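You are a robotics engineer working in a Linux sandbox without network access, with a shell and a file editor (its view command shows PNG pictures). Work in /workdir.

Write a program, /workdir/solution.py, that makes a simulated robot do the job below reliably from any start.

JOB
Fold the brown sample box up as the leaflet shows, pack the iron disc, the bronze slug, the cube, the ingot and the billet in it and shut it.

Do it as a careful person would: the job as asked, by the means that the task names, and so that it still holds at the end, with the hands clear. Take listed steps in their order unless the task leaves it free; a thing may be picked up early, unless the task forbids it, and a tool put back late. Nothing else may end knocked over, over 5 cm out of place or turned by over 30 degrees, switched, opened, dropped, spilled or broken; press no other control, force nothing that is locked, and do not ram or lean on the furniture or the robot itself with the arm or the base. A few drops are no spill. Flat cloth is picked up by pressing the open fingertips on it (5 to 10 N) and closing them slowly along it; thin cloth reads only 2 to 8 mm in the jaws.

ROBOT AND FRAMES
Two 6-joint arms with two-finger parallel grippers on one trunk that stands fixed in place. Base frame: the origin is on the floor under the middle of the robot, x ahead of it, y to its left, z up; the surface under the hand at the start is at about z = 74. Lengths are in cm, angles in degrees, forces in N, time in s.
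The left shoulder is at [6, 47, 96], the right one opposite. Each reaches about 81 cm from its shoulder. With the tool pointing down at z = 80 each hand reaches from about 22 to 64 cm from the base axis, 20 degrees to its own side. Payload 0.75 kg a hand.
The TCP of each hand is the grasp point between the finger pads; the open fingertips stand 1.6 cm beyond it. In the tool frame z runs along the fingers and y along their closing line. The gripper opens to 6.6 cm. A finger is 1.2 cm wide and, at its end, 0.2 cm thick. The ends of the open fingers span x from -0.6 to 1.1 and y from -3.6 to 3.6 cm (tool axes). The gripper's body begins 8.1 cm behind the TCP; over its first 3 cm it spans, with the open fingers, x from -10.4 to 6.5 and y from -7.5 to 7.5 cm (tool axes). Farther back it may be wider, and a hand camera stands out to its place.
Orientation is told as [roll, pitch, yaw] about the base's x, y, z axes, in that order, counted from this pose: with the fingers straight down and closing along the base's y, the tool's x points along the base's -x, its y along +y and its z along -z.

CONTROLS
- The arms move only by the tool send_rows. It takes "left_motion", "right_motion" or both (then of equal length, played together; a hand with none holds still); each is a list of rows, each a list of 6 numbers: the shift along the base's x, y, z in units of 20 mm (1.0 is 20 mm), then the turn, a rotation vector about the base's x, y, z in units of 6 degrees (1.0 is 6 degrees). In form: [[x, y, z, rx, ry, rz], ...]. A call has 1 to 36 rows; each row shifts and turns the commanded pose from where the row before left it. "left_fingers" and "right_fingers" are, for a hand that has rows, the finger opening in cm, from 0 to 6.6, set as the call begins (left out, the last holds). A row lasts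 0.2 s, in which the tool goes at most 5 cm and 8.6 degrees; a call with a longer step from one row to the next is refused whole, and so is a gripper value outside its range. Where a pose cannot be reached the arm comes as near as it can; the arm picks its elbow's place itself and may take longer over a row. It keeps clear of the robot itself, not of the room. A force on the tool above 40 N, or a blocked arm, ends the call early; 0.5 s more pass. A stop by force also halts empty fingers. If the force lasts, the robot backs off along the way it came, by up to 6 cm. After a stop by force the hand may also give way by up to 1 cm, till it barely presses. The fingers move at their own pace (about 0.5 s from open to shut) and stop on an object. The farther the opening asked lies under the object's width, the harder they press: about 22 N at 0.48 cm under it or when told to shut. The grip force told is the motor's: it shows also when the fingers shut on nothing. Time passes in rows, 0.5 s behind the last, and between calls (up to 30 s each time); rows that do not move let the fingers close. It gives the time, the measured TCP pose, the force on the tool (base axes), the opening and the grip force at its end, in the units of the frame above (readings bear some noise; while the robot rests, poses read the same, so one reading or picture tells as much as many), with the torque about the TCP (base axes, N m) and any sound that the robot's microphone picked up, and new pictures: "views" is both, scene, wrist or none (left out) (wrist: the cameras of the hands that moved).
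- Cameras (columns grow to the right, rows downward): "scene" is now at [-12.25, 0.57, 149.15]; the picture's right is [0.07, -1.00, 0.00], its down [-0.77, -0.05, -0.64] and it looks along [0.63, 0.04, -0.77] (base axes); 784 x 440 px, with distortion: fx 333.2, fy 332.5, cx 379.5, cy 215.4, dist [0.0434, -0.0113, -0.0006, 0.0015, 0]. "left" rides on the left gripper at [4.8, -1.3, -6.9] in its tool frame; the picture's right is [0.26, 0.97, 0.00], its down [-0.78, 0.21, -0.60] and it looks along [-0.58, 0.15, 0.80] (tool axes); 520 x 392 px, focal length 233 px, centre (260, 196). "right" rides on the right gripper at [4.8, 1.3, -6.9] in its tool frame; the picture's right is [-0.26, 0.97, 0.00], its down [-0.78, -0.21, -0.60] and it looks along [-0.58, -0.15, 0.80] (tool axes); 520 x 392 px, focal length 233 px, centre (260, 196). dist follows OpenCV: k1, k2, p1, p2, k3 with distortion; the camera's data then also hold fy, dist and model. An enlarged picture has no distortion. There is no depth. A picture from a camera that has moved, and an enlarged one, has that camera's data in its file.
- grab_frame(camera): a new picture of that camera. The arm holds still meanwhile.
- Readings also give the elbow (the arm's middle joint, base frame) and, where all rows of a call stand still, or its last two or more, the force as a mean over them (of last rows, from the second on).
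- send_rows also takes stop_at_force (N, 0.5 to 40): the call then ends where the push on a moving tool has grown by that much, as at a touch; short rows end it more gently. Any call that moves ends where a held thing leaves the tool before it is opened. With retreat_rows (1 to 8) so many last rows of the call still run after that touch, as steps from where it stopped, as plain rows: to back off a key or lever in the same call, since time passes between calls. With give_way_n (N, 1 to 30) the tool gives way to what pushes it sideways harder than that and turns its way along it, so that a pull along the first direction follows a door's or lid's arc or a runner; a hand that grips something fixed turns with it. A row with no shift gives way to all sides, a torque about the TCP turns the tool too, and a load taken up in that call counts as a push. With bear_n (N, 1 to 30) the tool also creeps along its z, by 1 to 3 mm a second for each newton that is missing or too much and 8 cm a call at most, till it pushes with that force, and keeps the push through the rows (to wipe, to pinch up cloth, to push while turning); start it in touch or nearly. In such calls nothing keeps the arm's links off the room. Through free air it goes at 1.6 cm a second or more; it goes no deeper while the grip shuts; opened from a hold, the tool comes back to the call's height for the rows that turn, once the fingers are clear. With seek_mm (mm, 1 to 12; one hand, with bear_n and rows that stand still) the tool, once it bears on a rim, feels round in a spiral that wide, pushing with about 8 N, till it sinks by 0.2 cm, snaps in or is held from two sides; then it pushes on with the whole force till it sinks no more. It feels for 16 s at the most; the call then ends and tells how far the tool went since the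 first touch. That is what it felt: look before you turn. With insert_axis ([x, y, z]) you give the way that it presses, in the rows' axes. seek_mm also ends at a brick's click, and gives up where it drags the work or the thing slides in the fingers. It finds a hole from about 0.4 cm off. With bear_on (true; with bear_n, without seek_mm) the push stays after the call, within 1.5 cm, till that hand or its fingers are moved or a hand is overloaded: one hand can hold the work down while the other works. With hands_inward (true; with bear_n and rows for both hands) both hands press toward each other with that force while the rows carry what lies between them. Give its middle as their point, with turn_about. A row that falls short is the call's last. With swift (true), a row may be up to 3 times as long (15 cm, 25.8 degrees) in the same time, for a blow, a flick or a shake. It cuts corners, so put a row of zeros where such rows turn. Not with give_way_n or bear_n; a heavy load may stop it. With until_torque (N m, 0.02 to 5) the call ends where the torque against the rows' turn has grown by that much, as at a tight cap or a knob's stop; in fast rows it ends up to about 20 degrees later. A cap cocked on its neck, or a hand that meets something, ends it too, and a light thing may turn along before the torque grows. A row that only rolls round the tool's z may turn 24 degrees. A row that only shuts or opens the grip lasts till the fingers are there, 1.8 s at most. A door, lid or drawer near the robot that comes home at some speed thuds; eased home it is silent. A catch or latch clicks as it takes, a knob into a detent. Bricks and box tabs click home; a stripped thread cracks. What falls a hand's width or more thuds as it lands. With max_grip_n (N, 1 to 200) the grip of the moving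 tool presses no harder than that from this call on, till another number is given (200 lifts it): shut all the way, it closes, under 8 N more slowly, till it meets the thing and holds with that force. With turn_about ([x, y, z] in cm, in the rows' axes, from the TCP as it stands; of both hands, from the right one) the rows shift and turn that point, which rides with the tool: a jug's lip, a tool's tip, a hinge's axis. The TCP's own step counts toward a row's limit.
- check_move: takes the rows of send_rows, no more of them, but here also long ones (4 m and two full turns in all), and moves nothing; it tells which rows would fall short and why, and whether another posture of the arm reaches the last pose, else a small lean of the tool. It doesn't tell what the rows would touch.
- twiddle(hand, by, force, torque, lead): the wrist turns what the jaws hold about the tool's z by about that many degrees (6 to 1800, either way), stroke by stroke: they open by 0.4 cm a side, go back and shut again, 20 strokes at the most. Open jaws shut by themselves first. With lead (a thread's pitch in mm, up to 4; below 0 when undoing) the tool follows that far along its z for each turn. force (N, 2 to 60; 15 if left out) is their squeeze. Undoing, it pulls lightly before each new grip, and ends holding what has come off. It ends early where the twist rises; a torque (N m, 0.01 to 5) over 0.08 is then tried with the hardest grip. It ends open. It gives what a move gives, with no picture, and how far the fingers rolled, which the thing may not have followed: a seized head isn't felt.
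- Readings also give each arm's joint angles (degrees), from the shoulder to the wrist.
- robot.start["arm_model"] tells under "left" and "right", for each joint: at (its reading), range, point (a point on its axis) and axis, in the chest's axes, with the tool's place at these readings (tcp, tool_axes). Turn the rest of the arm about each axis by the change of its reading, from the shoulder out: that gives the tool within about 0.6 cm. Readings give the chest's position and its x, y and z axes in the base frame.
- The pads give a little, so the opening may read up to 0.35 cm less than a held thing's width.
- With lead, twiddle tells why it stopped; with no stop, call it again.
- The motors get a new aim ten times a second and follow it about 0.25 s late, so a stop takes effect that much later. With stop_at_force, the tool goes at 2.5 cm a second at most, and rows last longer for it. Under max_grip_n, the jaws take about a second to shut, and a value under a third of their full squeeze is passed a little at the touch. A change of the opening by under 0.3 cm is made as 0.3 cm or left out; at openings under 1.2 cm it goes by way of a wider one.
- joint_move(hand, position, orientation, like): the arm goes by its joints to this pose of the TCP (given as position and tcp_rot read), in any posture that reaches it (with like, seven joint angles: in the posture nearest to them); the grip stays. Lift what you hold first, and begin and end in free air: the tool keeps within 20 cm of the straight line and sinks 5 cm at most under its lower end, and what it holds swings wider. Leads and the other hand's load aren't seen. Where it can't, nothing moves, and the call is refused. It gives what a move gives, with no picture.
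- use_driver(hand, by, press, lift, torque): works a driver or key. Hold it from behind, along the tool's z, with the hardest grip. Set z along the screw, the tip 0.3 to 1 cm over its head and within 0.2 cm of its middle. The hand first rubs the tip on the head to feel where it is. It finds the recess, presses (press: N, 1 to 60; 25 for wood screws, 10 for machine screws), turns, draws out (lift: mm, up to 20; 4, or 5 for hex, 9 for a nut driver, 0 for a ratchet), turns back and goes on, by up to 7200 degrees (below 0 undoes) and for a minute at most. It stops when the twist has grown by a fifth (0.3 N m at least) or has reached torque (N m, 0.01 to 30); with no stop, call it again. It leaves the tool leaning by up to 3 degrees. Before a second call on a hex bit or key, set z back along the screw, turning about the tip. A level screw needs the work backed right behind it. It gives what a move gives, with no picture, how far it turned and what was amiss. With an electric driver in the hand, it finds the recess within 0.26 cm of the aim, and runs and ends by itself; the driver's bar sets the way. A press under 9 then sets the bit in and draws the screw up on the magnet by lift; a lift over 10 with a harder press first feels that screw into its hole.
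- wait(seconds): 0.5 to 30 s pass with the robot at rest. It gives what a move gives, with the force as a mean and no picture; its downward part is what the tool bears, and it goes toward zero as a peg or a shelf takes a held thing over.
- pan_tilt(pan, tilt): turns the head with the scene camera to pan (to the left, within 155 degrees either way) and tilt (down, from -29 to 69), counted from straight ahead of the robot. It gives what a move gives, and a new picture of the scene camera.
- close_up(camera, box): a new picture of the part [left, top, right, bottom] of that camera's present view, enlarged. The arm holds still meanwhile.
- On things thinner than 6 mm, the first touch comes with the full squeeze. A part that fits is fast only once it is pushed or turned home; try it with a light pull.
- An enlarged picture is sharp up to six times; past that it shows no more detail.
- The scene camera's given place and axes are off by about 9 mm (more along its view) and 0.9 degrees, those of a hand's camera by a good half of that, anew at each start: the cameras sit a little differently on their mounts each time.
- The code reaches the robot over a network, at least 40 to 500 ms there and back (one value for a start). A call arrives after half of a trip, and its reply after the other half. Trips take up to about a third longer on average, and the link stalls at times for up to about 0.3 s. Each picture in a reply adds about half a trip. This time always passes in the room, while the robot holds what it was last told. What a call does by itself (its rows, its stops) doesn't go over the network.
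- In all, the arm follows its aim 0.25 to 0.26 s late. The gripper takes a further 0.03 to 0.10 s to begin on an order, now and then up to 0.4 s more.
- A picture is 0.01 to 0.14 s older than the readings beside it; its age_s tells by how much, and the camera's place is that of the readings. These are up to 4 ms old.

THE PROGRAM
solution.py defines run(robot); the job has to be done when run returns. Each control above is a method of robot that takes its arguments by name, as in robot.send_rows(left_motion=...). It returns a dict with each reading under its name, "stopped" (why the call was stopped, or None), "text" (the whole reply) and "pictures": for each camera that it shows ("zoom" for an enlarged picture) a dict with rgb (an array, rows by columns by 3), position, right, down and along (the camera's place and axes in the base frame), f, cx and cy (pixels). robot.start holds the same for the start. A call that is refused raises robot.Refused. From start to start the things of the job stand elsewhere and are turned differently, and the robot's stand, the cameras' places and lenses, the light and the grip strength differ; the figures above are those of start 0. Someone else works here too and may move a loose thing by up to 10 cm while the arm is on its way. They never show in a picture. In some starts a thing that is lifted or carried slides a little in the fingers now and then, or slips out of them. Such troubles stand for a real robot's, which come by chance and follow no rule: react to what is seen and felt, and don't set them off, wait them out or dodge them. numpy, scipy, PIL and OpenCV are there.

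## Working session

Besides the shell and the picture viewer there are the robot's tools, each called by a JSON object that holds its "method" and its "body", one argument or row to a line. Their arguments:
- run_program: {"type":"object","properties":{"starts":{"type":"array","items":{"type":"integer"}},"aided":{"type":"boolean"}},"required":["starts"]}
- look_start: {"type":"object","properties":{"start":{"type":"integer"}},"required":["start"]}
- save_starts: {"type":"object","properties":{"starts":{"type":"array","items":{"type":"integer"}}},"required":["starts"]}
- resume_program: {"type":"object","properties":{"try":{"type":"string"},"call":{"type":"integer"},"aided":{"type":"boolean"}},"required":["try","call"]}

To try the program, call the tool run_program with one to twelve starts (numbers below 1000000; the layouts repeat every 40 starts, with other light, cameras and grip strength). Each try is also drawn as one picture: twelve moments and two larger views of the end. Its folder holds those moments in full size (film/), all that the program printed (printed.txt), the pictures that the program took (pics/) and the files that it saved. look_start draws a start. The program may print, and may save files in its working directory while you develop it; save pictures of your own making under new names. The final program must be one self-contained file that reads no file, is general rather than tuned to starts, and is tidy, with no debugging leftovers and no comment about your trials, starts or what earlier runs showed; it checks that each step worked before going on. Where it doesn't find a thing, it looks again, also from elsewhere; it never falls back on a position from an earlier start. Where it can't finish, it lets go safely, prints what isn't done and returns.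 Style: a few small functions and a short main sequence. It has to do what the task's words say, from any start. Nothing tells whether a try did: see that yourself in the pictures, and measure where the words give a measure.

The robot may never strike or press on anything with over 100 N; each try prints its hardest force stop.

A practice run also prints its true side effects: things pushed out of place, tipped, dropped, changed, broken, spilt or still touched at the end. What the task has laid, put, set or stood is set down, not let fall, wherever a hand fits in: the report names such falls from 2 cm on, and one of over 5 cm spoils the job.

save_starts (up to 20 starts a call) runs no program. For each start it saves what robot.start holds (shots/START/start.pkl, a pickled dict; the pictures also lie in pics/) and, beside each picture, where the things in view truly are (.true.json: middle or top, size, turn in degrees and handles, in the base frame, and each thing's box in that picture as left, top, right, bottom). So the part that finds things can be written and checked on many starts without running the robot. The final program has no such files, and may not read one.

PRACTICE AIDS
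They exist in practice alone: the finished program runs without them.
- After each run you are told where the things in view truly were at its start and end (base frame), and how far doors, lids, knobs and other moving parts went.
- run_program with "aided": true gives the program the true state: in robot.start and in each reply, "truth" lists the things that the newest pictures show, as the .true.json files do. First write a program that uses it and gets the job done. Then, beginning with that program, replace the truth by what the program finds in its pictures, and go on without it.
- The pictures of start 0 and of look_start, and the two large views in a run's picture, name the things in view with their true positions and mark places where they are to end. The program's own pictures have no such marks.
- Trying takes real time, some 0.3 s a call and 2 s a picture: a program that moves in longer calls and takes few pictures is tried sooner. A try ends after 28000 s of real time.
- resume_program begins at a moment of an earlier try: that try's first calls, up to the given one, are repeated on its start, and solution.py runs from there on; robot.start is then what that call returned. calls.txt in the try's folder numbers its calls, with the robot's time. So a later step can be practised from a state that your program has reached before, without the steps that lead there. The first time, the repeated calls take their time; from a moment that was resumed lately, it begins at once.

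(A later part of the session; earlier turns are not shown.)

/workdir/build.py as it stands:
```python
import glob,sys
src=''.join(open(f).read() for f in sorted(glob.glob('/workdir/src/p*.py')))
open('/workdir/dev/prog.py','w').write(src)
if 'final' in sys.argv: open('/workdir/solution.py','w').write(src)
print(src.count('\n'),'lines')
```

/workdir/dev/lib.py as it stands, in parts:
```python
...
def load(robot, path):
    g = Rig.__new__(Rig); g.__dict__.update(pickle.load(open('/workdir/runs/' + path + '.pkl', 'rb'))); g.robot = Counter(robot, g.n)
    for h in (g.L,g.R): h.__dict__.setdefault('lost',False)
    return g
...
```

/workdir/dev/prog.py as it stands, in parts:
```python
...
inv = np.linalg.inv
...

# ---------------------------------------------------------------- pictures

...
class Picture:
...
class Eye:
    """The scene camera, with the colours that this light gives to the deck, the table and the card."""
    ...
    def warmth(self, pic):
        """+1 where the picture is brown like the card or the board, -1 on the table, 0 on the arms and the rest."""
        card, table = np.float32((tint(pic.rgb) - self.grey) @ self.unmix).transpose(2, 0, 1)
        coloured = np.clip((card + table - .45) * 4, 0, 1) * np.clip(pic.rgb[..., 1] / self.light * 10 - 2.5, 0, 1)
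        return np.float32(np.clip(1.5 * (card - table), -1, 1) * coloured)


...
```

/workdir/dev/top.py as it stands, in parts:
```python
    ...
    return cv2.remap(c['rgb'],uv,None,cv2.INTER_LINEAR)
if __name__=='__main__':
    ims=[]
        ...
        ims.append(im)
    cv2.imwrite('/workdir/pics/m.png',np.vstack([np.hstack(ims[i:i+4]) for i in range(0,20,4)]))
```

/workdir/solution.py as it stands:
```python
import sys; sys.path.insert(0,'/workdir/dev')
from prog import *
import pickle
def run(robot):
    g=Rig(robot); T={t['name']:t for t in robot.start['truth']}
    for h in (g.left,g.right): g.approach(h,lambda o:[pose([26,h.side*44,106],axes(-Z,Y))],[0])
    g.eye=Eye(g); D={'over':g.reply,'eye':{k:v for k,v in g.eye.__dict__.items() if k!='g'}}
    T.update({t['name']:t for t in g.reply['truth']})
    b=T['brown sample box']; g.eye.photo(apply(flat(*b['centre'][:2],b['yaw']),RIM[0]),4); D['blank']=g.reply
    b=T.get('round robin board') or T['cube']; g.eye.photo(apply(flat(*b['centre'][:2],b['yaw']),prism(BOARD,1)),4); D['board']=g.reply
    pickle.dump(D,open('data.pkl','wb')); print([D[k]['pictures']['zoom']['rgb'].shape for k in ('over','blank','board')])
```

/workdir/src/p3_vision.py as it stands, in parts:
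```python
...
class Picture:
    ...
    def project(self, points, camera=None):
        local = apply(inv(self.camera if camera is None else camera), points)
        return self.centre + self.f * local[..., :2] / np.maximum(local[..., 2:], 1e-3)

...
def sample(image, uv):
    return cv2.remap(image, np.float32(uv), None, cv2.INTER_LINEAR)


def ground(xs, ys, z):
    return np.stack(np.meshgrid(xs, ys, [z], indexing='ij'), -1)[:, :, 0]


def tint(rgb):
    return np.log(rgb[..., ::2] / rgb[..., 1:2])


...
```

{"method": "run_program", "body": {
  "starts": [1,3,6,8,11,13,15,18],
  "aided": true
}}

```text
start 1: the program ran to its end; ended at 5 s after 6 calls; force stops 0; side effects: none; picture: runs/087_start1/film.png
truly, at the start (base frame, cm): brown sample box middle [33.0, -28.0, 74.1], turned 172.0 degrees; iron disc middle [38.7, -0.1, 75.9], turned -162.0 degrees; brown sample box inside top [33.0, -28.1, 74.3], turned 172.0 degrees; bronze slug middle [43.5, 7.5, 75.9], turned -155.0 degrees; cube middle [34.5, 7.1, 76.0], turned -148.0 degrees; ingot middle [39.3, 14.8, 75.9], turned -141.0 degrees; billet middle [30.3, 14.4, 75.9], turned -134.0 degrees; round robin board middle [37.9, 9.2, 74.5], turned -150.0 degrees; brown sample box front wall middle [34.5, -17.6, 74.1], turned to -0.0 degrees (shut 90.0, open 0.0); brown sample box wall top middle [34.8, -15.1, 74.1], turned to -0.0 degrees (shut 90.0, open 0.0); brown sample box inner wall middle [35.2, -12.5, 74.1], turned to 0.0 degrees (shut 90.0, open 0.0); brown sample box left front ear middle [45.8, -19.0, 74.1], turned to -0.0 degrees (shut 90.0, open 0.0); brown sample box left side middle [44.3, -29.6, 74.1], turned to 0.0 degrees (shut 90.0, open 0.0); brown sample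 box right front ear middle [23.2, -15.8, 74.1], turned to -0.0 degrees (shut 90.0, open 0.0); brown sample box right side middle [21.7, -26.3, 74.1], turned to 0.0 degrees (shut 90.0, open 0.0); brown sample box back wall middle [31.5, -38.3, 74.1], turned to -0.0 degrees (shut 90.0, open 0.0)
truly, at the end (base frame, cm): brown sample box middle [33.0, -28.0, 74.1], turned 172.0 degrees; iron disc middle [38.7, -0.1, 75.9], turned -162.0 degrees; brown sample box inside top [33.0, -28.1, 74.3], turned 172.0 degrees; bronze slug middle [43.5, 7.5, 75.9], turned -155.0 degrees; cube middle [34.5, 7.1, 76.0], turned -148.0 degrees; ingot middle [39.3, 14.8, 75.9], turned -141.0 degrees; billet middle [30.3, 14.4, 75.9], turned -134.0 degrees; brown sample box lid middle [30.1, -48.1, 74.1], turned to 0.0 degrees (shut 90.0, open 0.0); brown sample box right lid wing middle [19.8, -46.9, 74.1], turned to 0.0 degrees (shut 90.0, open 0.0); brown sample box back wall middle [31.5, -38.3, 74.1], turned to -0.0 degrees (shut 90.0, open 0.0); brown sample box right back ear middle [20.3, -36.6, 74.1], turned to 0.0 degrees (shut 90.0, open 0.0); brown sample box lid flap middle [28.8, -57.4, 74.1], turned to 0.0 degrees (shut 90.0, open 0.0); brown sample box left lid wing middle [40.4, -49.8, 74.1], turned to 0.0 degrees (shut 90.0, open 0.0); brown sample box left back ear middle [42.8, -39.8, 74.1], turned to 0.0 degrees (shut 90.0, open 0.0); brown sample box right side middle [21.7, -26.3, 74.1], turned to 0.0 degrees (shut 90.0, open 0.0); brown sample box left side middle [44.3, -29.6, 74.1], turned to 0.0 degrees (shut 90.0, open 0.0)
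truly, parts that move: brown sample box front wall turns from 90 (shut) to 0 (open) degrees: -0 at the start, -0 to -0 on the way, -0 at the end; brown sample box wall top turns from 90 (shut) to 0 (open) degrees: -0 at the start, -0 to -0 on the way, -0 at the end; brown sample box inner wall turns from 90 (shut) to 0 (open) degrees: 0 at the start, 0 to 0 on the way, 0 at the end; brown sample box left front ear turns from 90 (shut) to 0 (open) degrees: -0 at the start, -0 to -0 on the way, -0 at the end; brown sample box left side turns from 90 (shut) to 0 (open) degrees: 0 at the start, 0 to 0 on the way, 0 at the end; brown sample box right front ear turns from 90 (shut) to 0 (open) degrees: -0 at the start, -0 to -0 on the way, -0 at the end; brown sample box right side turns from 90 (shut) to 0 (open) degrees: 0 at the start, 0 to 0 on the way, 0 at the end; brown sample box back wall turns from 90 (shut) to 0 (open) degrees: -0 at the start, -0 to -0 on the way, -0 at the end
[(443, 784, 3), (443, 784, 3), (443, 784, 3)]

start 3: the program ran to its end; ended at 6 s after 6 calls; force stops 0; side effects: none; picture: runs/087_start3/film.png
truly, at the start (base frame, cm): brown sample box middle [32.6, -16.5, 74.1], turned -147.0 degrees; iron disc middle [35.2, 9.7, 75.9], turned -151.0 degrees; brown sample box inside top [32.7, -16.6, 74.3], turned -147.0 degrees; bronze slug middle [38.4, 18.1, 75.9], turned -144.0 degrees; cube middle [29.7, 16.0, 76.0], turned -137.0 degrees; ingot middle [32.9, 24.4, 75.9], turned -130.0 degrees; billet middle [24.1, 22.3, 75.9], turned -123.0 degrees; brown sample box front wall middle [26.9, -7.7, 74.1], turned to -0.0 degrees (shut 90.0, open 0.0); brown sample box wall top middle [25.5, -5.5, 74.1],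 turned to -0.0 degrees (shut 90.0, open 0.0); brown sample box inner wall middle [24.2, -3.4, 74.1], turned to 0.0 degrees (shut 90.0, open 0.0); brown sample box left front ear middle [36.4, -1.3, 74.1], turned to -0.0 degrees (shut 90.0, open 0.0); round robin board middle [32.6, 18.7, 74.5], turned -139.0 degrees; brown sample box left side middle [42.2, -10.3, 74.1], turned to 0.0 degrees (shut 90.0, open 0.0); brown sample box right front ear middle [17.2, -13.6, 74.1], turned to -0.0 degrees (shut 90.0, open 0.0); brown sample box right side middle [23.0, -22.6, 74.1], turned to 0.0 degrees (shut 90.0, open 0.0); brown sample box back wall middle [38.2, -25.2, 74.1], turned to -0.0 degrees (shut 90.0, open 0.0)
truly, at the end (base frame, cm): brown sample box middle [32.6, -16.5, 74.1], turned -147.0 degrees; iron disc middle [35.2, 9.7, 75.9], turned -151.0 degrees; brown sample box inside top [32.7, -16.6, 74.3], turned -147.0 degrees; bronze slug middle [38.4, 18.1, 75.9], turned -144.0 degrees; cube middle [29.7, 16.0, 76.0], turned -137.0 degrees; ingot middle [32.9, 24.4, 75.9], turned -130.0 degrees; billet middle [24.1, 22.3, 75.9], turned -123.0 degrees; brown sample box right lid wing middle [34.9, -39.4, 74.1], turned to 0.0 degrees (shut 90.0, open 0.0); brown sample box right back ear middle [28.6, -31.3, 74.1], turned to 0.0 degrees (shut 90.0, open 0.0); brown sample box lid middle [43.5, -33.6, 74.1], turned to 0.0 degrees (shut 90.0, open 0.0); brown sample box right side middle [23.0, -22.6, 74.1], turned to 0.0 degrees (shut 90.0, open 0.0); brown sample box back wall middle [38.2, -25.2, 74.1], turned to -0.0 degrees (shut 90.0, open 0.0); brown sample box lid flap middle [48.7, -41.5, 74.1], turned to 0.0 degrees (shut 90.0, open 0.0); round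 robin board middle [32.6, 18.7, 74.5], turned -139.0 degrees; brown sample box left lid wing middle [52.5, -28.2, 74.1], turned to 0.0 degrees (shut 90.0, open 0.0)
truly, parts that move: brown sample box front wall turns from 90 (shut) to 0 (open) degrees: -0 at the start, -0 to -0 on the way, -0 at the end; brown sample box wall top turns from 90 (shut) to 0 (open) degrees: -0 at the start, -0 to -0 on the way, -0 at the end; brown sample box inner wall turns from 90 (shut) to 0 (open) degrees: 0 at the start, 0 to 0 on the way, 0 at the end; brown sample box left front ear turns from 90 (shut) to 0 (open) degrees: -0 at the start, -0 to -0 on the way, -0 at the end; brown sample box left side turns from 90 (shut) to 0 (open) degrees: 0 at the start, 0 to 0 on the way, 0 at the end; brown sample box right front ear turns from 90 (shut) to 0 (open) degrees: -0 at the start, -0 to -0 on the way, -0 at the end; brown sample box right side turns from 90 (shut) to 0 (open) degrees: 0 at the start, 0 to 0 on the way, 0 at the end; brown sample box back wall turns from 90 (shut) to 0 (open) degrees: -0 at the start, -0 to -0 on the way, -0 at the end
[(443, 784, 3), (443, 784, 3), (443, 784, 3)]

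start 6: the program ran to its end; ended at 5 s after 6 calls; force stops 0; side effects: none; picture: runs/087_start6/film.png
truly, at the start (base frame, cm): brown sample box middle [45.3, -25.9, 74.1], turned 130.0 degrees; iron disc middle [56.1, 12.7, 75.9], turned -25.0 degrees; brown sample box inside top [45.1, -26.0, 74.3], turned 130.0 degrees; bronze slug middle [47.3, 10.4, 75.9], turned -18.0 degrees; cube middle [54.1, 4.5, 76.0], turned -11.0 degrees; ingot middle [45.4, 2.2, 75.9], turned -4.0 degrees; billet middle [52.2, -3.7, 75.9], turned 3.0 degrees; brown sample box right back ear middle [30.0, -23.7, 74.1], turned to 0.0 degrees (shut 90.0, open 0.0); brown sample box right side middle [38.0, -17.1, 74.1], turned to 0.0 degrees (shut 90.0, open 0.0); brown sample box back wall middle [37.2, -32.5, 74.1], turned to -0.0 degrees (shut 90.0, open 0.0); brown sample box right lid wing middle [22.7, -31.0, 74.1], turned to 0.0 degrees (shut 90.0, open 0.0); round robin board middle [50.2, 5.3, 74.5], turned -13.0 degrees; brown sample box lid middle [29.6, -38.8, 74.1], turned to 0.0 degrees (shut 90.0, open 0.0); brown sample box right front ear middle [46.2, -10.3, 74.1], turned to -0.0 degrees (shut 90.0, open 0.0); brown sample box front wall middle [53.3, -19.2, 74.1], turned to -0.0 degrees (shut 90.0, open 0.0); brown sample box left back ear middle [44.5, -41.3, 74.1], turned to 0.0 degrees (shut 90.0, open 0.0)
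truly, at the end (base frame, cm): brown sample box middle [45.3, -25.9, 74.1], turned 130.0 degrees; iron disc middle [56.1, 12.7, 75.9], turned -25.0 degrees; brown sample box inside top [45.1, -26.0, 74.3], turned 130.0 degrees; bronze slug middle [47.3, 10.4, 75.9], turned -18.0 degrees; cube middle [54.1, 4.5, 76.0], turned -11.0 degrees; ingot middle [45.4, 2.2, 75.9], turned -4.0 degrees; billet middle [52.2, -3.7, 75.9], turned 3.0 degrees; brown sample box lid flap middle [22.3, -44.8, 74.1], turned to 0.0 degrees (shut 90.0, open 0.0); brown sample box lid middle [29.6, -38.8, 74.1], turned to 0.0 degrees (shut 90.0, open 0.0); brown sample box left lid wing middle [36.0, -47.0, 74.1], turned to 0.0 degrees (shut 90.0, open 0.0); brown sample box right lid wing middle [22.7, -31.0, 74.1], turned to 0.0 degrees (shut 90.0, open 0.0); brown sample box back wall middle [37.2, -32.5, 74.1], turned to -0.0 degrees (shut 90.0, open 0.0); brown sample box left back ear middle [44.5, -41.3, 74.1], turned to 0.0 degrees (shut 90.0, open 0.0); brown sample box right back ear middle [30.0, -23.7, 74.1], turned to 0.0 degrees (shut 90.0, open 0.0); brown sample box left side middle [52.5, -34.7, 74.1], turned to 0.0 degrees (shut 90.0, open 0.0); brown sample box right side middle [38.0, -17.1, 74.1], turned to 0.0 degrees (shut 90.0, open 0.0)
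truly, parts that move: brown sample box right back ear turns from 90 (shut) to 0 (open) degrees: 0 at the start, 0 to 0 on the way, 0 at the end; brown sample box right side turns from 90 (shut) to 0 (open) degrees: 0 at the start, 0 to 0 on the way, 0 at the end; brown sample box back wall turns from 90 (shut) to 0 (open) degrees: -0 at the start, -0 to -0 on the way, -0 at the end; brown sample box right lid wing turns from 90 (shut) to 0 (open) degrees: 0 at the start, 0 to 0 on the way, 0 at the end; brown sample box lid turns from 90 (shut) to 0 (open) degrees: 0 at the start, 0 to 0 on the way, 0 at the end; brown sample box right front ear turns from 90 (shut) to 0 (open) degrees: -0 at the start, -0 to -0 on the way, -0 at the end; brown sample box front wall turns from 90 (shut) to 0 (open) degrees: -0 at the start, -0 to -0 on the way, -0 at the end; brown sample box left back ear turns from 90 (shut) to 0 (open) degrees: 0 at the start, 0 to 0 on the way, 0 at the end
[(443, 784, 3), (443, 784, 3), (443, 784, 3)]

start 8: the program ran to its end; ended at 5 s after 6 calls; force stops 0; side effects: none; picture: runs/087_start8/film.png
truly, at the start (base frame, cm): brown sample box middle [37.6, -32.4, 74.1], turned 17.0 degrees; iron disc middle [51.7, 9.2, 75.9], turned -113.0 degrees; brown sample box inside top [37.6, -32.2, 74.3], turned 17.0 degrees; bronze slug middle [49.1, 17.8, 75.9], turned -106.0 degrees; cube middle [43.5, 10.7, 76.0], turned -99.0 degrees; ingot middle [40.8, 19.4, 75.9], turned -92.0 degrees; billet middle [35.2, 12.3, 75.9], turned -85.0 degrees; brown sample box right side middle [48.5, -28.9, 74.1], turned to 0.0 degrees (shut 90.0, open 0.0); round robin board middle [44.1, 14.7, 74.5], turned -101.0 degrees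; brown sample box right back ear middle [45.4, -19.1, 74.1], turned to 0.0 degrees (shut 90.0, open 0.0); brown sample box back wall middle [34.5, -22.4, 74.1], turned to -0.0 degrees (shut 90.0, open 0.0); brown sample box right front ear middle [51.7, -39.1, 74.1], turned to -0.0 degrees (shut 90.0, open 0.0); brown sample box front wall middle [40.8, -42.3, 74.1], turned to -0.0 degrees (shut 90.0, open 0.0); brown sample box lid flap middle [28.7, -3.9, 74.1], turned to 0.0 degrees (shut 90.0, open 0.0); brown sample box wall top middle [41.5, -44.8, 74.1], turned to -0.0 degrees (shut 90.0, open 0.0); brown sample box right lid wing middle [41.4, -9.6, 74.1], turned to 0.0 degrees (shut 90.0, open 0.0)
truly, at the end (base frame, cm): brown sample box middle [37.6, -32.4, 74.1], turned 17.0 degrees; iron disc middle [51.7, 9.2, 75.9], turned -113.0 degrees; brown sample box inside top [37.6, -32.2, 74.3], turned 17.0 degrees; bronze slug middle [49.1, 17.8, 75.9], turned -106.0 degrees; cube middle [43.5, 10.7, 76.0], turned -99.0 degrees; ingot middle [40.8, 19.4, 75.9], turned -92.0 degrees; billet middle [35.2, 12.3, 75.9], turned -85.0 degrees; brown sample box left front ear middle [30.0, -46.0, 74.1], turned to -0.0 degrees (shut 90.0, open 0.0); brown sample box left side middle [26.7, -35.8, 74.1], turned to 0.0 degrees (shut 90.0, open 0.0); brown sample box front wall middle [40.8, -42.3, 74.1], turned to -0.0 degrees (shut 90.0, open 0.0); brown sample box wall top middle [41.5, -44.8, 74.1], turned to -0.0 degrees (shut 90.0, open 0.0); brown sample box inner wall middle [42.3, -47.2, 74.1], turned to 0.0 degrees (shut 90.0, open 0.0); brown sample box left back ear middle [23.7, -25.9, 74.1], turned to 0.0 degrees (shut 90.0, open 0.0); brown sample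 box back wall middle [34.5, -22.4, 74.1], turned to -0.0 degrees (shut 90.0, open 0.0); brown sample box right front ear middle [51.7, -39.1, 74.1], turned to -0.0 degrees (shut 90.0, open 0.0); brown sample box right side middle [48.5, -28.9, 74.1], turned to 0.0 degrees (shut 90.0, open 0.0)
truly, parts that move: brown sample box right side turns from 90 (shut) to 0 (open) degrees: 0 at the start, 0 to 0 on the way, 0 at the end; brown sample box right back ear turns from 90 (shut) to 0 (open) degrees: 0 at the start, 0 to 0 on the way, 0 at the end; brown sample box back wall turns from 90 (shut) to 0 (open) degrees: -0 at the start, -0 to -0 on the way, -0 at the end; brown sample box right front ear turns from 90 (shut) to 0 (open) degrees: -0 at the start, -0 to -0 on the way, -0 at the end; brown sample box front wall turns from 90 (shut) to 0 (open) degrees: -0 at the start, -0 to -0 on the way, -0 at the end; brown sample box lid flap turns from 90 (shut) to 0 (open) degrees: 0 at the start, 0 to 0 on the way, 0 at the end; brown sample box wall top turns from 90 (shut) to 0 (open) degrees: -0 at the start, -0 to -0 on the way, -0 at the end; brown sample box right lid wing turns from 90 (shut) to 0 (open) degrees: 0 at the start, 0 to 0 on the way, 0 at the end
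[(443, 784, 3), (443, 784, 3), (443, 784, 3)]

start 11: the program ran to its end; ended at 6 s after 6 calls; force stops 0; side effects: none; picture: runs/087_start11/film.png
truly, at the start (base frame, cm): brown sample box middle [42.5, -23.0, 74.1], turned -173.0 degrees; iron disc middle [54.2, 19.8, 75.9], turned 3.0 degrees; brown sample box inside top [42.5, -23.2, 74.3], turned -173.0 degrees; bronze slug middle [47.5, 13.8, 75.9], turned 10.0 degrees; cube middle [56.3, 11.7, 76.0], turned 17.0 degrees; ingot middle [49.7, 5.6, 75.9], turned 24.0 degrees; billet middle [58.5, 3.6, 75.9], turned 31.0 degrees; round robin board middle [52.5, 10.6, 74.5], turned 15.0 degrees; brown sample box right front ear middle [29.9, -13.8, 74.1], turned to -0.0 degrees (shut 90.0, open 0.0); brown sample box inner wall middle [40.6, -7.6, 74.1], turned to 0.0 degrees (shut 90.0, open 0.0); brown sample box right side middle [31.1, -24.4, 74.1], turned to 0.0 degrees (shut 90.0, open 0.0); brown sample box wall top middle [40.9, -10.1, 74.1], turned to -0.0 degrees (shut 90.0, open 0.0); brown sample box front wall middle [41.2, -12.7, 74.1], turned to -0.0 degrees (shut 90.0, open 0.0); brown sample box left front ear middle [52.5, -11.1, 74.1], turned to -0.0 degrees (shut 90.0, open 0.0); brown sample box right back ear middle [32.4, -34.7, 74.1], turned to 0.0 degrees (shut 90.0, open 0.0); brown sample box back wall middle [43.7, -33.4, 74.1], turned to -0.0 degrees (shut 90.0, open 0.0)
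truly, at the end (base frame, cm): brown sample box middle [42.5, -23.0, 74.1], turned -173.0 degrees; iron disc middle [54.2, 19.8, 75.9], turned 3.0 degrees; brown sample box inside top [42.5, -23.2, 74.3], turned -173.0 degrees; bronze slug middle [47.5, 13.8, 75.9], turned 10.0 degrees; cube middle [56.3, 11.7, 76.0], turned 17.0 degrees; ingot middle [49.7, 5.6, 75.9], turned 24.0 degrees; billet middle [58.5, 3.6, 75.9], turned 31.0 degrees; brown sample box right lid wing middle [34.6, -44.8, 74.1], turned to 0.0 degrees (shut 90.0, open 0.0); brown sample box right back ear middle [32.4, -34.7, 74.1], turned to 0.0 degrees (shut 90.0, open 0.0); brown sample box lid middle [44.9, -43.2, 74.1], turned to 0.0 degrees (shut 90.0, open 0.0); brown sample box right side middle [31.1, -24.4, 74.1], turned to 0.0 degrees (shut 90.0, open 0.0); brown sample box back wall middle [43.7, -33.4, 74.1], turned to -0.0 degrees (shut 90.0, open 0.0); brown sample box lid flap middle [46.0, -52.6, 74.1], turned to 0.0 degrees (shut 90.0, open 0.0); brown sample box left lid wing middle [55.3, -42.3, 74.1], turned to 0.0 degrees (shut 90.0, open 0.0); brown sample box right front ear middle [29.9, -13.8, 74.1], turned to -0.0 degrees (shut 90.0, open 0.0); brown sample box left back ear middle [55.0, -32.0, 74.1], turned to 0.0 degrees (shut 90.0, open 0.0)
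truly, parts that move: brown sample box right front ear turns from 90 (shut) to 0 (open) degrees: -0 at the start, -0 to -0 on the way, -0 at the end; brown sample box inner wall turns from 90 (shut) to 0 (open) degrees: 0 at the start, 0 to 0 on the way, 0 at the end; brown sample box right side turns from 90 (shut) to 0 (open) degrees: 0 at the start, 0 to 0 on the way, 0 at the end; brown sample box wall top turns from 90 (shut) to 0 (open) degrees: -0 at the start, -0 to -0 on the way, -0 at the end; brown sample box front wall turns from 90 (shut) to 0 (open) degrees: -0 at the start, -0 to -0 on the way, -0 at the end; brown sample box left front ear turns from 90 (shut) to 0 (open) degrees: -0 at the start, -0 to -0 on the way, -0 at the end; brown sample box right back ear turns from 90 (shut) to 0 (open) degrees: 0 at the start, 0 to 0 on the way, 0 at the end; brown sample box back wall turns from 90 (shut) to 0 (open) degrees: -0 at the start, -0 to -0 on the way, -0 at the end
[(443, 784, 3), (443, 784, 3), (443, 784, 3)]

start 13: the program ran to its end; ended at 7 s after 6 calls; force stops 0; side effects: none; picture: runs/087_start13/film.png
truly, at the start (base frame, cm): brown sample box middle [35.9, -29.3, 74.1], turned 154.0 degrees; iron disc middle [46.8, -6.4, 75.9], turned -160.0 degrees; brown sample box inside top [35.8, -29.5, 74.3], turned 154.0 degrees; bronze slug middle [51.4, 1.4, 75.9], turned -153.0 degrees; cube middle [42.4, 0.7, 76.0], turned -146.0 degrees; ingot middle [46.9, 8.5, 75.9], turned -139.0 degrees; billet middle [37.9, 7.8, 75.9], turned -132.0 degrees; round robin board middle [45.7, 2.9, 74.5], turned -148.0 degrees; brown sample box left side middle [46.2, -34.3, 74.1], turned to 0.0 degrees (shut 90.0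, open 0.0); brown sample box front wall middle [40.4, -19.9, 74.1], turned to -0.0 degrees (shut 90.0, open 0.0); brown sample box left front ear middle [50.8, -24.6, 74.1], turned to -0.0 degrees (shut 90.0, open 0.0); brown sample box wall top middle [41.5, -17.6, 74.1], turned to -0.0 degrees (shut 90.0, open 0.0); brown sample box inner wall middle [42.6, -15.3, 74.1], turned to 0.0 degrees (shut 90.0, open 0.0); brown sample box right front ear middle [30.2, -14.8, 74.1], turned to -0.0 degrees (shut 90.0, open 0.0); brown sample box back wall middle [31.4, -38.7, 74.1], turned to -0.0 degrees (shut 90.0, open 0.0); brown sample box left back ear middle [41.7, -43.6, 74.1], turned to 0.0 degrees (shut 90.0, open 0.0)
truly, at the end (base frame, cm): brown sample box middle [35.9, -29.3, 74.1], turned 154.0 degrees; iron disc middle [46.8, -6.4, 75.9], turned -160.0 degrees; brown sample box inside top [35.8, -29.5, 74.3], turned 154.0 degrees; bronze slug middle [51.4, 1.4, 75.9], turned -153.0 degrees; cube middle [42.4, 0.7, 76.0], turned -146.0 degrees; ingot middle [46.9, 8.5, 75.9], turned -139.0 degrees; billet middle [37.9, 7.8, 75.9], turned -132.0 degrees; brown sample box lid middle [27.1, -47.7, 74.1], turned to 0.0 degrees (shut 90.0, open 0.0); brown sample box back wall middle [31.4, -38.7, 74.1], turned to -0.0 degrees (shut 90.0, open 0.0); brown sample box right back ear middle [21.1, -33.8, 74.1], turned to 0.0 degrees (shut 90.0, open 0.0); brown sample box lid flap middle [23.0, -56.2, 74.1], turned to 0.0 degrees (shut 90.0, open 0.0); brown sample box left lid wing middle [36.4, -52.4, 74.1], turned to 0.0 degrees (shut 90.0, open 0.0); brown sample box left back ear middle [41.7, -43.6, 74.1], turned to 0.0 degrees (shut 90.0, open 0.0); brown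 sample box right side middle [25.6, -24.4, 74.1], turned to 0.0 degrees (shut 90.0, open 0.0); brown sample box left side middle [46.2, -34.3, 74.1], turned to 0.0 degrees (shut 90.0, open 0.0); brown sample box front wall middle [40.4, -19.9, 74.1], turned to -0.0 degrees (shut 90.0, open 0.0)
truly, parts that move: brown sample box left side turns from 90 (shut) to 0 (open) degrees: 0 at the start, 0 to 0 on the way, 0 at the end; brown sample box front wall turns from 90 (shut) to 0 (open) degrees: -0 at the start, -0 to -0 on the way, -0 at the end; brown sample box left front ear turns from 90 (shut) to 0 (open) degrees: -0 at the start, -0 to -0 on the way, -0 at the end; brown sample box wall top turns from 90 (shut) to 0 (open) degrees: -0 at the start, -0 to -0 on the way, -0 at the end; brown sample box inner wall turns from 90 (shut) to 0 (open) degrees: 0 at the start, 0 to 0 on the way, 0 at the end; brown sample box right front ear turns from 90 (shut) to 0 (open) degrees: -0 at the start, -0 to -0 on the way, -0 at the end; brown sample box back wall turns from 90 (shut) to 0 (open) degrees: -0 at the start, -0 to -0 on the way, -0 at the end; brown sample box left back ear turns from 90 (shut) to 0 (open) degrees: 0 at the start, 0 to 0 on the way, 0 at the end
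[(443, 784, 3), (443, 784, 3), (443, 784, 3)]

start 15: the program ran to its end; ended at 5 s after 6 calls; force stops 0; side effects: none; picture: runs/087_start15/film.png
truly, at the start (base frame, cm): brown sample box middle [53.7, -26.9, 74.1], turned 159.0 degrees; iron disc middle [47.1, 12.7, 75.9], turned -5.0 degrees; brown sample box inside top [53.6, -27.1, 74.3], turned 159.0 degrees; bronze slug middle [39.7, 7.5, 75.9], turned 2.0 degrees; cube middle [48.1, 4.3, 76.0], turned 9.0 degrees; ingot middle [40.7, -0.8, 75.9], turned 16.0 degrees; billet middle [49.2, -4.0, 75.9], turned 23.0 degrees; brown sample box right side middle [43.1, -22.8, 74.1], turned to 0.0 degrees (shut 90.0, open 0.0); brown sample box right back ear middle [39.3, -32.4, 74.1], turned to 0.0 degrees (shut 90.0, open 0.0); brown sample box back wall middle [49.9, -36.6, 74.1], turned to -0.0 degrees (shut 90.0, open 0.0); brown sample box right front ear middle [47.0, -12.8, 74.1], turned to -0.0 degrees (shut 90.0, open 0.0); brown sample box front wall middle [57.5, -17.2, 74.1], turned to -0.0 degrees (shut 90.0, open 0.0); brown sample box wall top middle [58.4, -14.8, 74.1], turned to -0.0 degrees (shut 90.0, open 0.0); brown sample box right lid wing middle [36.5, -42.4, 74.1], turned to 0.0 degrees (shut 90.0, open 0.0); round robin board middle [44.2, 3.7, 74.5], turned 7.0 degrees; brown sample box lid middle [46.3, -45.9, 74.1], turned to 0.0 degrees (shut 90.0, open 0.0)
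truly, at the end (base frame, cm): brown sample box middle [53.7, -26.9, 74.1], turned 159.0 degrees; iron disc middle [47.1, 12.7, 75.9], turned -5.0 degrees; brown sample box inside top [53.6, -27.1, 74.3], turned 159.0 degrees; bronze slug middle [39.7, 7.5, 75.9], turned 2.0 degrees; cube middle [48.1, 4.3, 76.0], turned 9.0 degrees; ingot middle [40.7, -0.8, 75.9], turned 16.0 degrees; billet middle [49.2, -4.0, 75.9], turned 23.0 degrees; brown sample box right lid wing middle [36.5, -42.4, 74.1], turned to 0.0 degrees (shut 90.0, open 0.0); brown sample box right back ear middle [39.3, -32.4, 74.1], turned to 0.0 degrees (shut 90.0, open 0.0); brown sample box lid flap middle [42.9, -54.7, 74.1], turned to 0.0 degrees (shut 90.0, open 0.0); brown sample box lid middle [46.3, -45.9, 74.1], turned to 0.0 degrees (shut 90.0, open 0.0); brown sample box back wall middle [49.9, -36.6, 74.1], turned to -0.0 degrees (shut 90.0, open 0.0); brown sample box right side middle [43.1, -22.8, 74.1], turned to 0.0 degrees (shut 90.0, open 0.0); brown sample box left lid wing middle [56.0, -49.9, 74.1], turned to 0.0 degrees (shut 90.0, open 0.0)
truly, parts that move: brown sample box right side turns from 90 (shut) to 0 (open) degrees: 0 at the start, 0 to 0 on the way, 0 at the end; brown sample box right back ear turns from 90 (shut) to 0 (open) degrees: 0 at the start, 0 to 0 on the way, 0 at the end; brown sample box back wall turns from 90 (shut) to 0 (open) degrees: -0 at the start, -0 to -0 on the way, -0 at the end; brown sample box right front ear turns from 90 (shut) to 0 (open) degrees: -0 at the start, -0 to -0 on the way, -0 at the end; brown sample box front wall turns from 90 (shut) to 0 (open) degrees: -0 at the start, -0 to -0 on the way, -0 at the end; brown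 sample box wall top turns from 90 (shut) to 0 (open) degrees: -0 at the start, -0 to -0 on the way, -0 at the end; brown sample box right lid wing turns from 90 (shut) to 0 (open) degrees: 0 at the start, 0 to 0 on the way, 0 at the end; brown sample box lid turns from 90 (shut) to 0 (open) degrees: 0 at the start, 0 to 0 on the way, 0 at the end
[(443, 784, 3), (443, 784, 3), (443, 784, 3)]

start 18: the program ran to its end; ended at 9 s after 6 calls; force stops 0; side effects: none; picture: runs/087_start18/film.png
truly, at the start (base frame, cm): brown sample box middle [35.9, -24.2, 74.1], turned 161.0 degrees; iron disc middle [32.8, 13.0, 75.9], turned 74.0 degrees; brown sample box inside top [35.9, -24.4, 74.3], turned 161.0 degrees; bronze slug middle [36.5, 4.7, 75.9], turned 81.0 degrees; cube middle [41.2, 12.4, 76.0], turned 88.0 degrees; ingot middle [44.9, 4.2, 75.9], turned 95.0 degrees; billet middle [49.6, 11.9, 75.9], turned 102.0 degrees; brown sample box right side middle [25.1, -20.6, 74.1], turned to 0.0 degrees (shut 90.0, open 0.0); brown sample box right front ear middle [28.5, -10.4, 74.1], turned to -0.0 degrees (shut 90.0, open 0.0); brown sample box front wall middle [39.2, -14.3, 74.1], turned to -0.0 degrees (shut 90.0, open 0.0); brown sample box wall top middle [40.1, -11.9, 74.1], turned to -0.0 degrees (shut 90.0, open 0.0); brown sample box inner wall middle [40.9, -9.5, 74.1], turned to 0.0 degrees (shut 90.0, open 0.0); round robin board middle [41.0, 8.4, 74.5], turned 86.0 degrees; brown sample box right back ear middle [21.8, -30.4, 74.1], turned to 0.0 degrees (shut 90.0, open 0.0); brown sample box back wall middle [32.6, -34.1, 74.1], turned to -0.0 degrees (shut 90.0, open 0.0); brown sample box left side middle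 [46.7, -27.8, 74.1], turned to 0.0 degrees (shut 90.0, open 0.0)
truly, at the end (base frame, cm): brown sample box middle [35.9, -24.2, 74.1], turned 161.0 degrees; iron disc middle [32.8, 13.0, 75.9], turned 74.0 degrees; brown sample box inside top [35.9, -24.4, 74.3], turned 161.0 degrees; bronze slug middle [36.5, 4.7, 75.9], turned 81.0 degrees; cube middle [41.2, 12.4, 76.0], turned 88.0 degrees; ingot middle [44.9, 4.2, 75.9], turned 95.0 degrees; billet middle [49.6, 11.9, 75.9], turned 102.0 degrees; brown sample box lid middle [29.4, -43.5, 74.1], turned to 0.0 degrees (shut 90.0, open 0.0); brown sample box right lid wing middle [19.5, -40.4, 74.1], turned to 0.0 degrees (shut 90.0, open 0.0); brown sample box lid flap middle [26.4, -52.4, 74.1], turned to 0.0 degrees (shut 90.0, open 0.0); brown sample box back wall middle [32.6, -34.1, 74.1], turned to -0.0 degrees (shut 90.0, open 0.0); brown sample box left lid wing middle [39.2, -47.1, 74.1], turned to 0.0 degrees (shut 90.0, open 0.0); brown sample box right back ear middle [21.8, -30.4, 74.1], turned to 0.0 degrees (shut 90.0, open 0.0); brown sample box left back ear middle [43.4, -37.7, 74.1], turned to 0.0 degrees (shut 90.0, open 0.0); brown sample box right side middle [25.1, -20.6, 74.1], turned to 0.0 degrees (shut 90.0, open 0.0); brown sample box left side middle [46.7, -27.8, 74.1], turned to 0.0 degrees (shut 90.0, open 0.0)
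truly, parts that move: brown sample box right side turns from 90 (shut) to 0 (open) degrees: 0 at the start, 0 to 0 on the way, 0 at the end; brown sample box right front ear turns from 90 (shut) to 0 (open) degrees: -0 at the start, -0 to -0 on the way, -0 at the end; brown sample box front wall turns from 90 (shut) to 0 (open) degrees: -0 at the start, -0 to -0 on the way, -0 at the end; brown sample box wall top turns from 90 (shut) to 0 (open) degrees: -0 at the start, -0 to -0 on the way, -0 at the end; brown sample box inner wall turns from 90 (shut) to 0 (open) degrees: 0 at the start, 0 to 0 on the way, 0 at the end; brown sample box right back ear turns from 90 (shut) to 0 (open) degrees: 0 at the start, 0 to 0 on the way, 0 at the end; brown sample box back wall turns from 90 (shut) to 0 (open) degrees: -0 at the start, -0 to -0 on the way, -0 at the end; brown sample box left side turns from 90 (shut) to 0 (open) degrees: 0 at the start, 0 to 0 on the way, 0 at the end
[(443, 784, 3), (443, 784, 3), (443, 784, 3)]
```

```bash
cd /workdir
cat > dev/t1.py <<'E'
import sys,pickle,types; sys.path.insert(0,'/workdir/dev')
from prog import *
np.set_printoptions(precision=2,suppress=True,linewidth=200)
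def data(s):
    D=pickle.load(open(f'/workdir/runs/087_start{s}/data.pkl','rb')); e=Eye.__new__(Eye); e.__dict__.update(D['eye']); g=types.SimpleNamespace(eye=e)
    T={t['name'].replace('brown sample box','').strip() or 'box':t for k in ('over','blank','board') for t in D[k]['truth']}
    return g,{k:Picture(D[k]['pictures']['zoom'],e.whole.camera) for k in ('over','blank','board')},T
STARTS=(1,3,6,8,11,13,15,18)
def heat(S): return np.uint8(np.dstack([np.clip(-S,0,1)*200,np.clip(-S,0,1)*120+np.clip(S,0,1)*160,np.clip(S,0,1)*255]))
if __name__=='__main__':
    rows=[]
    for s in STARTS:
        g,P,T=data(s); print(s,g.eye.grey,g.eye.light,inv(g.eye.unmix).ravel())
        rows.append(np.hstack([cv2.resize(x,None,fx=.5,fy=.5,interpolation=cv2.INTER_AREA) for x in (np.uint8(P['over'].rgb[...,::-1]-4),heat(g.eye.warmth(P['over'])),np.uint8(P['board'].rgb[...,::-1]-4),heat(g.eye.warmth(P['board'])))]))
    cv2.imwrite('/workdir/pics/m.png',np.vstack(rows))
E
python3 dev/t1.py
```

```text
1 [0.06 0.04] 193.58524 [ 0.01 -0.16 -0.14 -0.11]
3 [0.01 0.05] 142.50601 [ 0.08 -0.28 -0.19 -0.13]
6 [-0.01  0.08] 125.053406 [ 0.07 -0.26 -0.2  -0.13]
8 [-0.09  0.17] 143.67761 [ 0.12 -0.26 -0.19 -0.14]
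11 [-0.09  0.27] 126.822334 [ 0.12 -0.31 -0.2  -0.14]
13 [0.03 0.07] 154.08572 [ 0.04 -0.19 -0.18 -0.12]
15 [-0.03  0.03] 114.46286 [ 0.08 -0.25 -0.2  -0.13]
18 [-0.03  0.07] 169.87006 [ 0.04 -0.15 -0.13 -0.11]
```

View /workdir/pics/m.png

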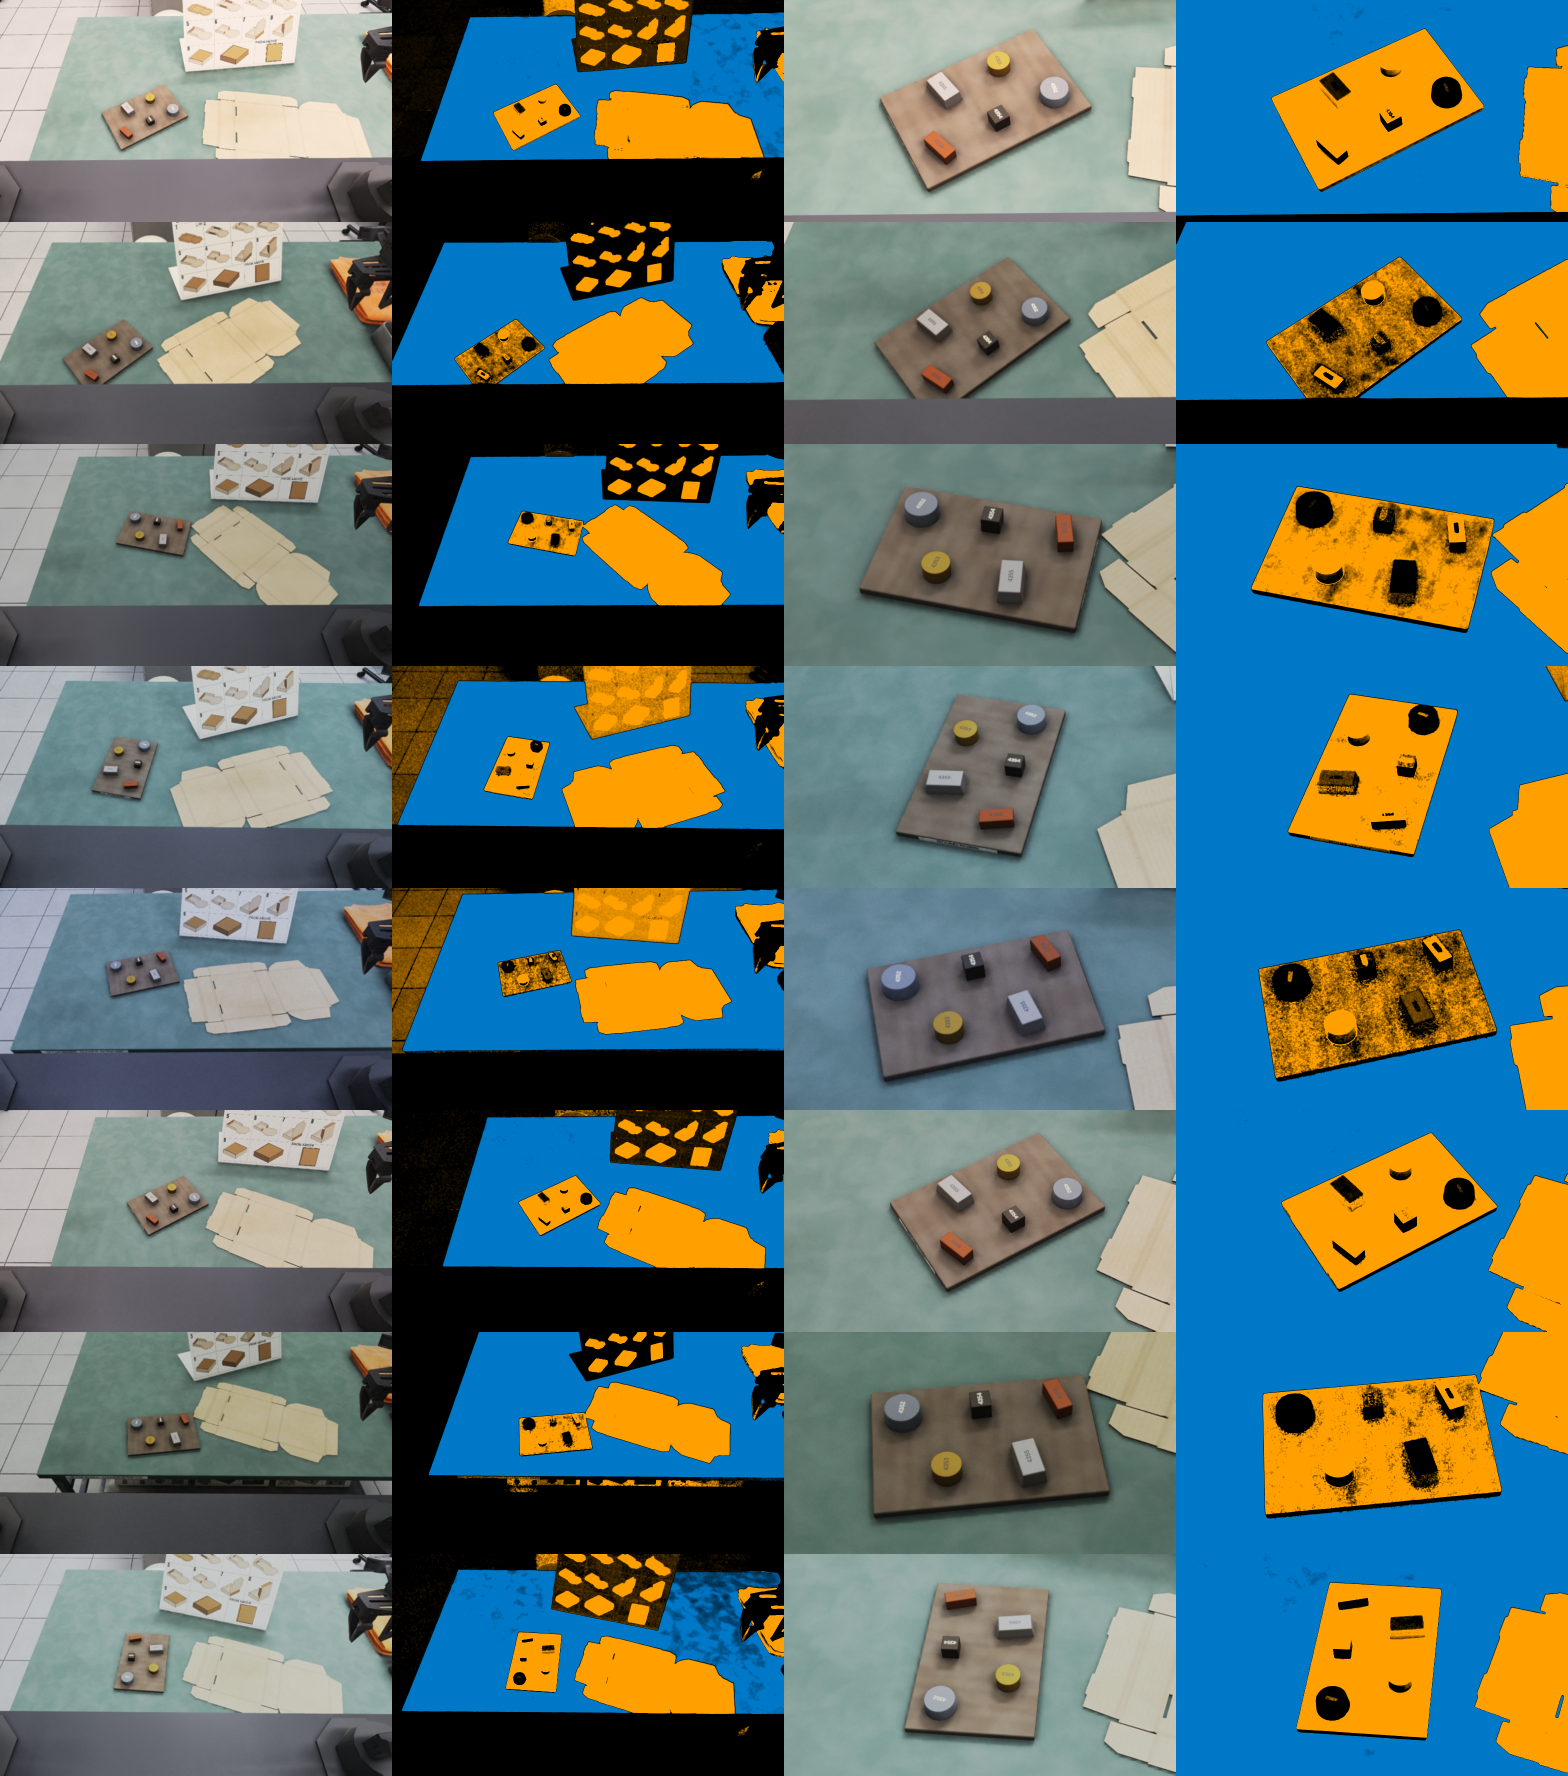

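```bash
cd /workdir && cat > dev/t2.py <<'E'
from t1 import *
M=[]
for s in STARTS:
    g,P,T=data(s); p=P['over']; q=P['board']; col=lambda p,pts:np.median(sample(p.rgb,p.project(pts)).reshape(-1,3),0)-4
    box=np.array(T['box']['centre']); G=ground(np.linspace(-1,1,9),np.linspace(-1,1,9),0)
    wl=p.rgb[20:110,370:600].reshape(-1,3)-4; white=np.median(wl[wl[:,2]>np.percentile(wl[:,2],80)],0)
    row=[col(p,ground(np.arange(9,16),np.arange(-20,20),DECK_TOP)),white,col(p,G*[8,2,0]+[42,34,74]),col(p,G*5+box)]
    b=T['round robin board']; row.append(col(q,(G*[.6,9,0])@rot(Z,b['yaw']).T+b['centre']+[0,0,.5]))
    # items: find by truth + blob of camera error
    M.append(row)
M=np.array(M)/255
fam={'id':lambda v:v,'exp':lambda v:-np.log(1-v),'rein':lambda v:v/(1-v),'exp2.2':lambda v:(-np.log(1-v**2.2))**(1/2.2),'rein2.2':lambda v:(v**2.2/(1-v**2.2))**(1/2.2),'rein1.6':lambda v:(v**1.6/(1-v**1.6))**(1/1.6),'rein3':lambda v:(v**3/(1-v**3))**(1/3),'tanh':lambda v:np.arctanh(v)}
for k,f in fam.items():
    t=tint(f(M)); t=t[:,1:]-t[:,:1]; print(k,'mean',t.mean(0).ravel(),'std',(t.std(0).ravel()*10))
print((M*255).round().reshape(8,-1))
E
cd dev && python3 t2.py
```

```text
Traceback (most recent call last):
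  File "/workdir/dev/t2.py", line 8, in <module>
    b=T['round robin board']; row.append(col(q,(G*[.6,9,0])@rot(Z,b['yaw']).T+b['centre']+[0,0,.5]))
      ~^^^^^^^^^^^^^^^^^^^^^
KeyError: 'round robin board'
```

```bash
cd /workdir/dev && sed -i "s|    return g,{k:Picture|    from shots import shot; T={**shot(s)[1],**T}\n    return g,{k:Picture|" t1.py && python3 t2.py
```

```text
id mean [ 0.02 -0.12 -0.19 -0.14  0.07 -0.25  0.14 -0.23] std [0.33 0.52 0.18 0.15 0.39 0.55 0.14 0.09]
exp mean [ 0.07 -0.18 -0.28 -0.18  0.16 -0.41  0.2  -0.3 ] std [0.73 0.5  0.09 0.13 0.56 0.62 0.17 0.16]
rein mean [ 0.18 -0.26 -0.4  -0.24  0.33 -0.64  0.28 -0.39] std [3.11 1.28 0.3  0.44 2.05 1.29 0.64 0.47]
exp2.2 mean [ 0.05 -0.14 -0.22 -0.15  0.11 -0.31  0.16 -0.25] std [0.39 0.43 0.11 0.09 0.35 0.5  0.05 0.06]
rein2.2 mean [ 0.09 -0.17 -0.25 -0.16  0.18 -0.38  0.18 -0.27] std [1.34 0.57 0.08 0.13 0.86 0.61 0.21 0.14]
rein1.6 mean [ 0.12 -0.2  -0.29 -0.18  0.22 -0.46  0.21 -0.31] std [1.89 0.78 0.15 0.23 1.23 0.81 0.35 0.25]
rein3 mean [ 0.07 -0.15 -0.22 -0.15  0.14 -0.33  0.16 -0.25] std [0.95 0.46 0.08 0.09 0.6  0.51 0.11 0.08]
tanh mean [ 0.06 -0.15 -0.24 -0.16  0.14 -0.34  0.17 -0.26] std [0.61 0.44 0.08 0.09 0.46 0.53 0.1  0.09]
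[[133. 124. 130. 249. 237. 228. 169. 186. 173. 242. 224. 198. 190. 159. 133.]
 [ 85.  84.  89. 225. 217. 206. 120. 143. 132. 220. 200. 158. 125. 107.  89.]
 [ 73.  74.  81. 186. 186. 182.  97. 122. 116. 185. 174. 145. 115. 101.  87.]
 [ 77.  84. 100. 200. 202. 202. 102. 136. 140. 193. 186. 168. 117. 111. 104.]
 [ 68.  74.  99. 190. 195. 207.  90. 122. 139. 183. 177. 170. 107. 101. 105.]
 [ 96.  94. 101. 207. 202. 198. 123. 145. 137. 204. 189. 165. 147. 125. 107.]
 [ 67.  69.  71. 176. 177. 171.  89. 112. 102. 183. 174. 140.  99.  87.  71.]
 [107. 110. 119. 199. 202. 201. 135. 163. 157. 196. 193. 176. 149. 134. 117.]]
```

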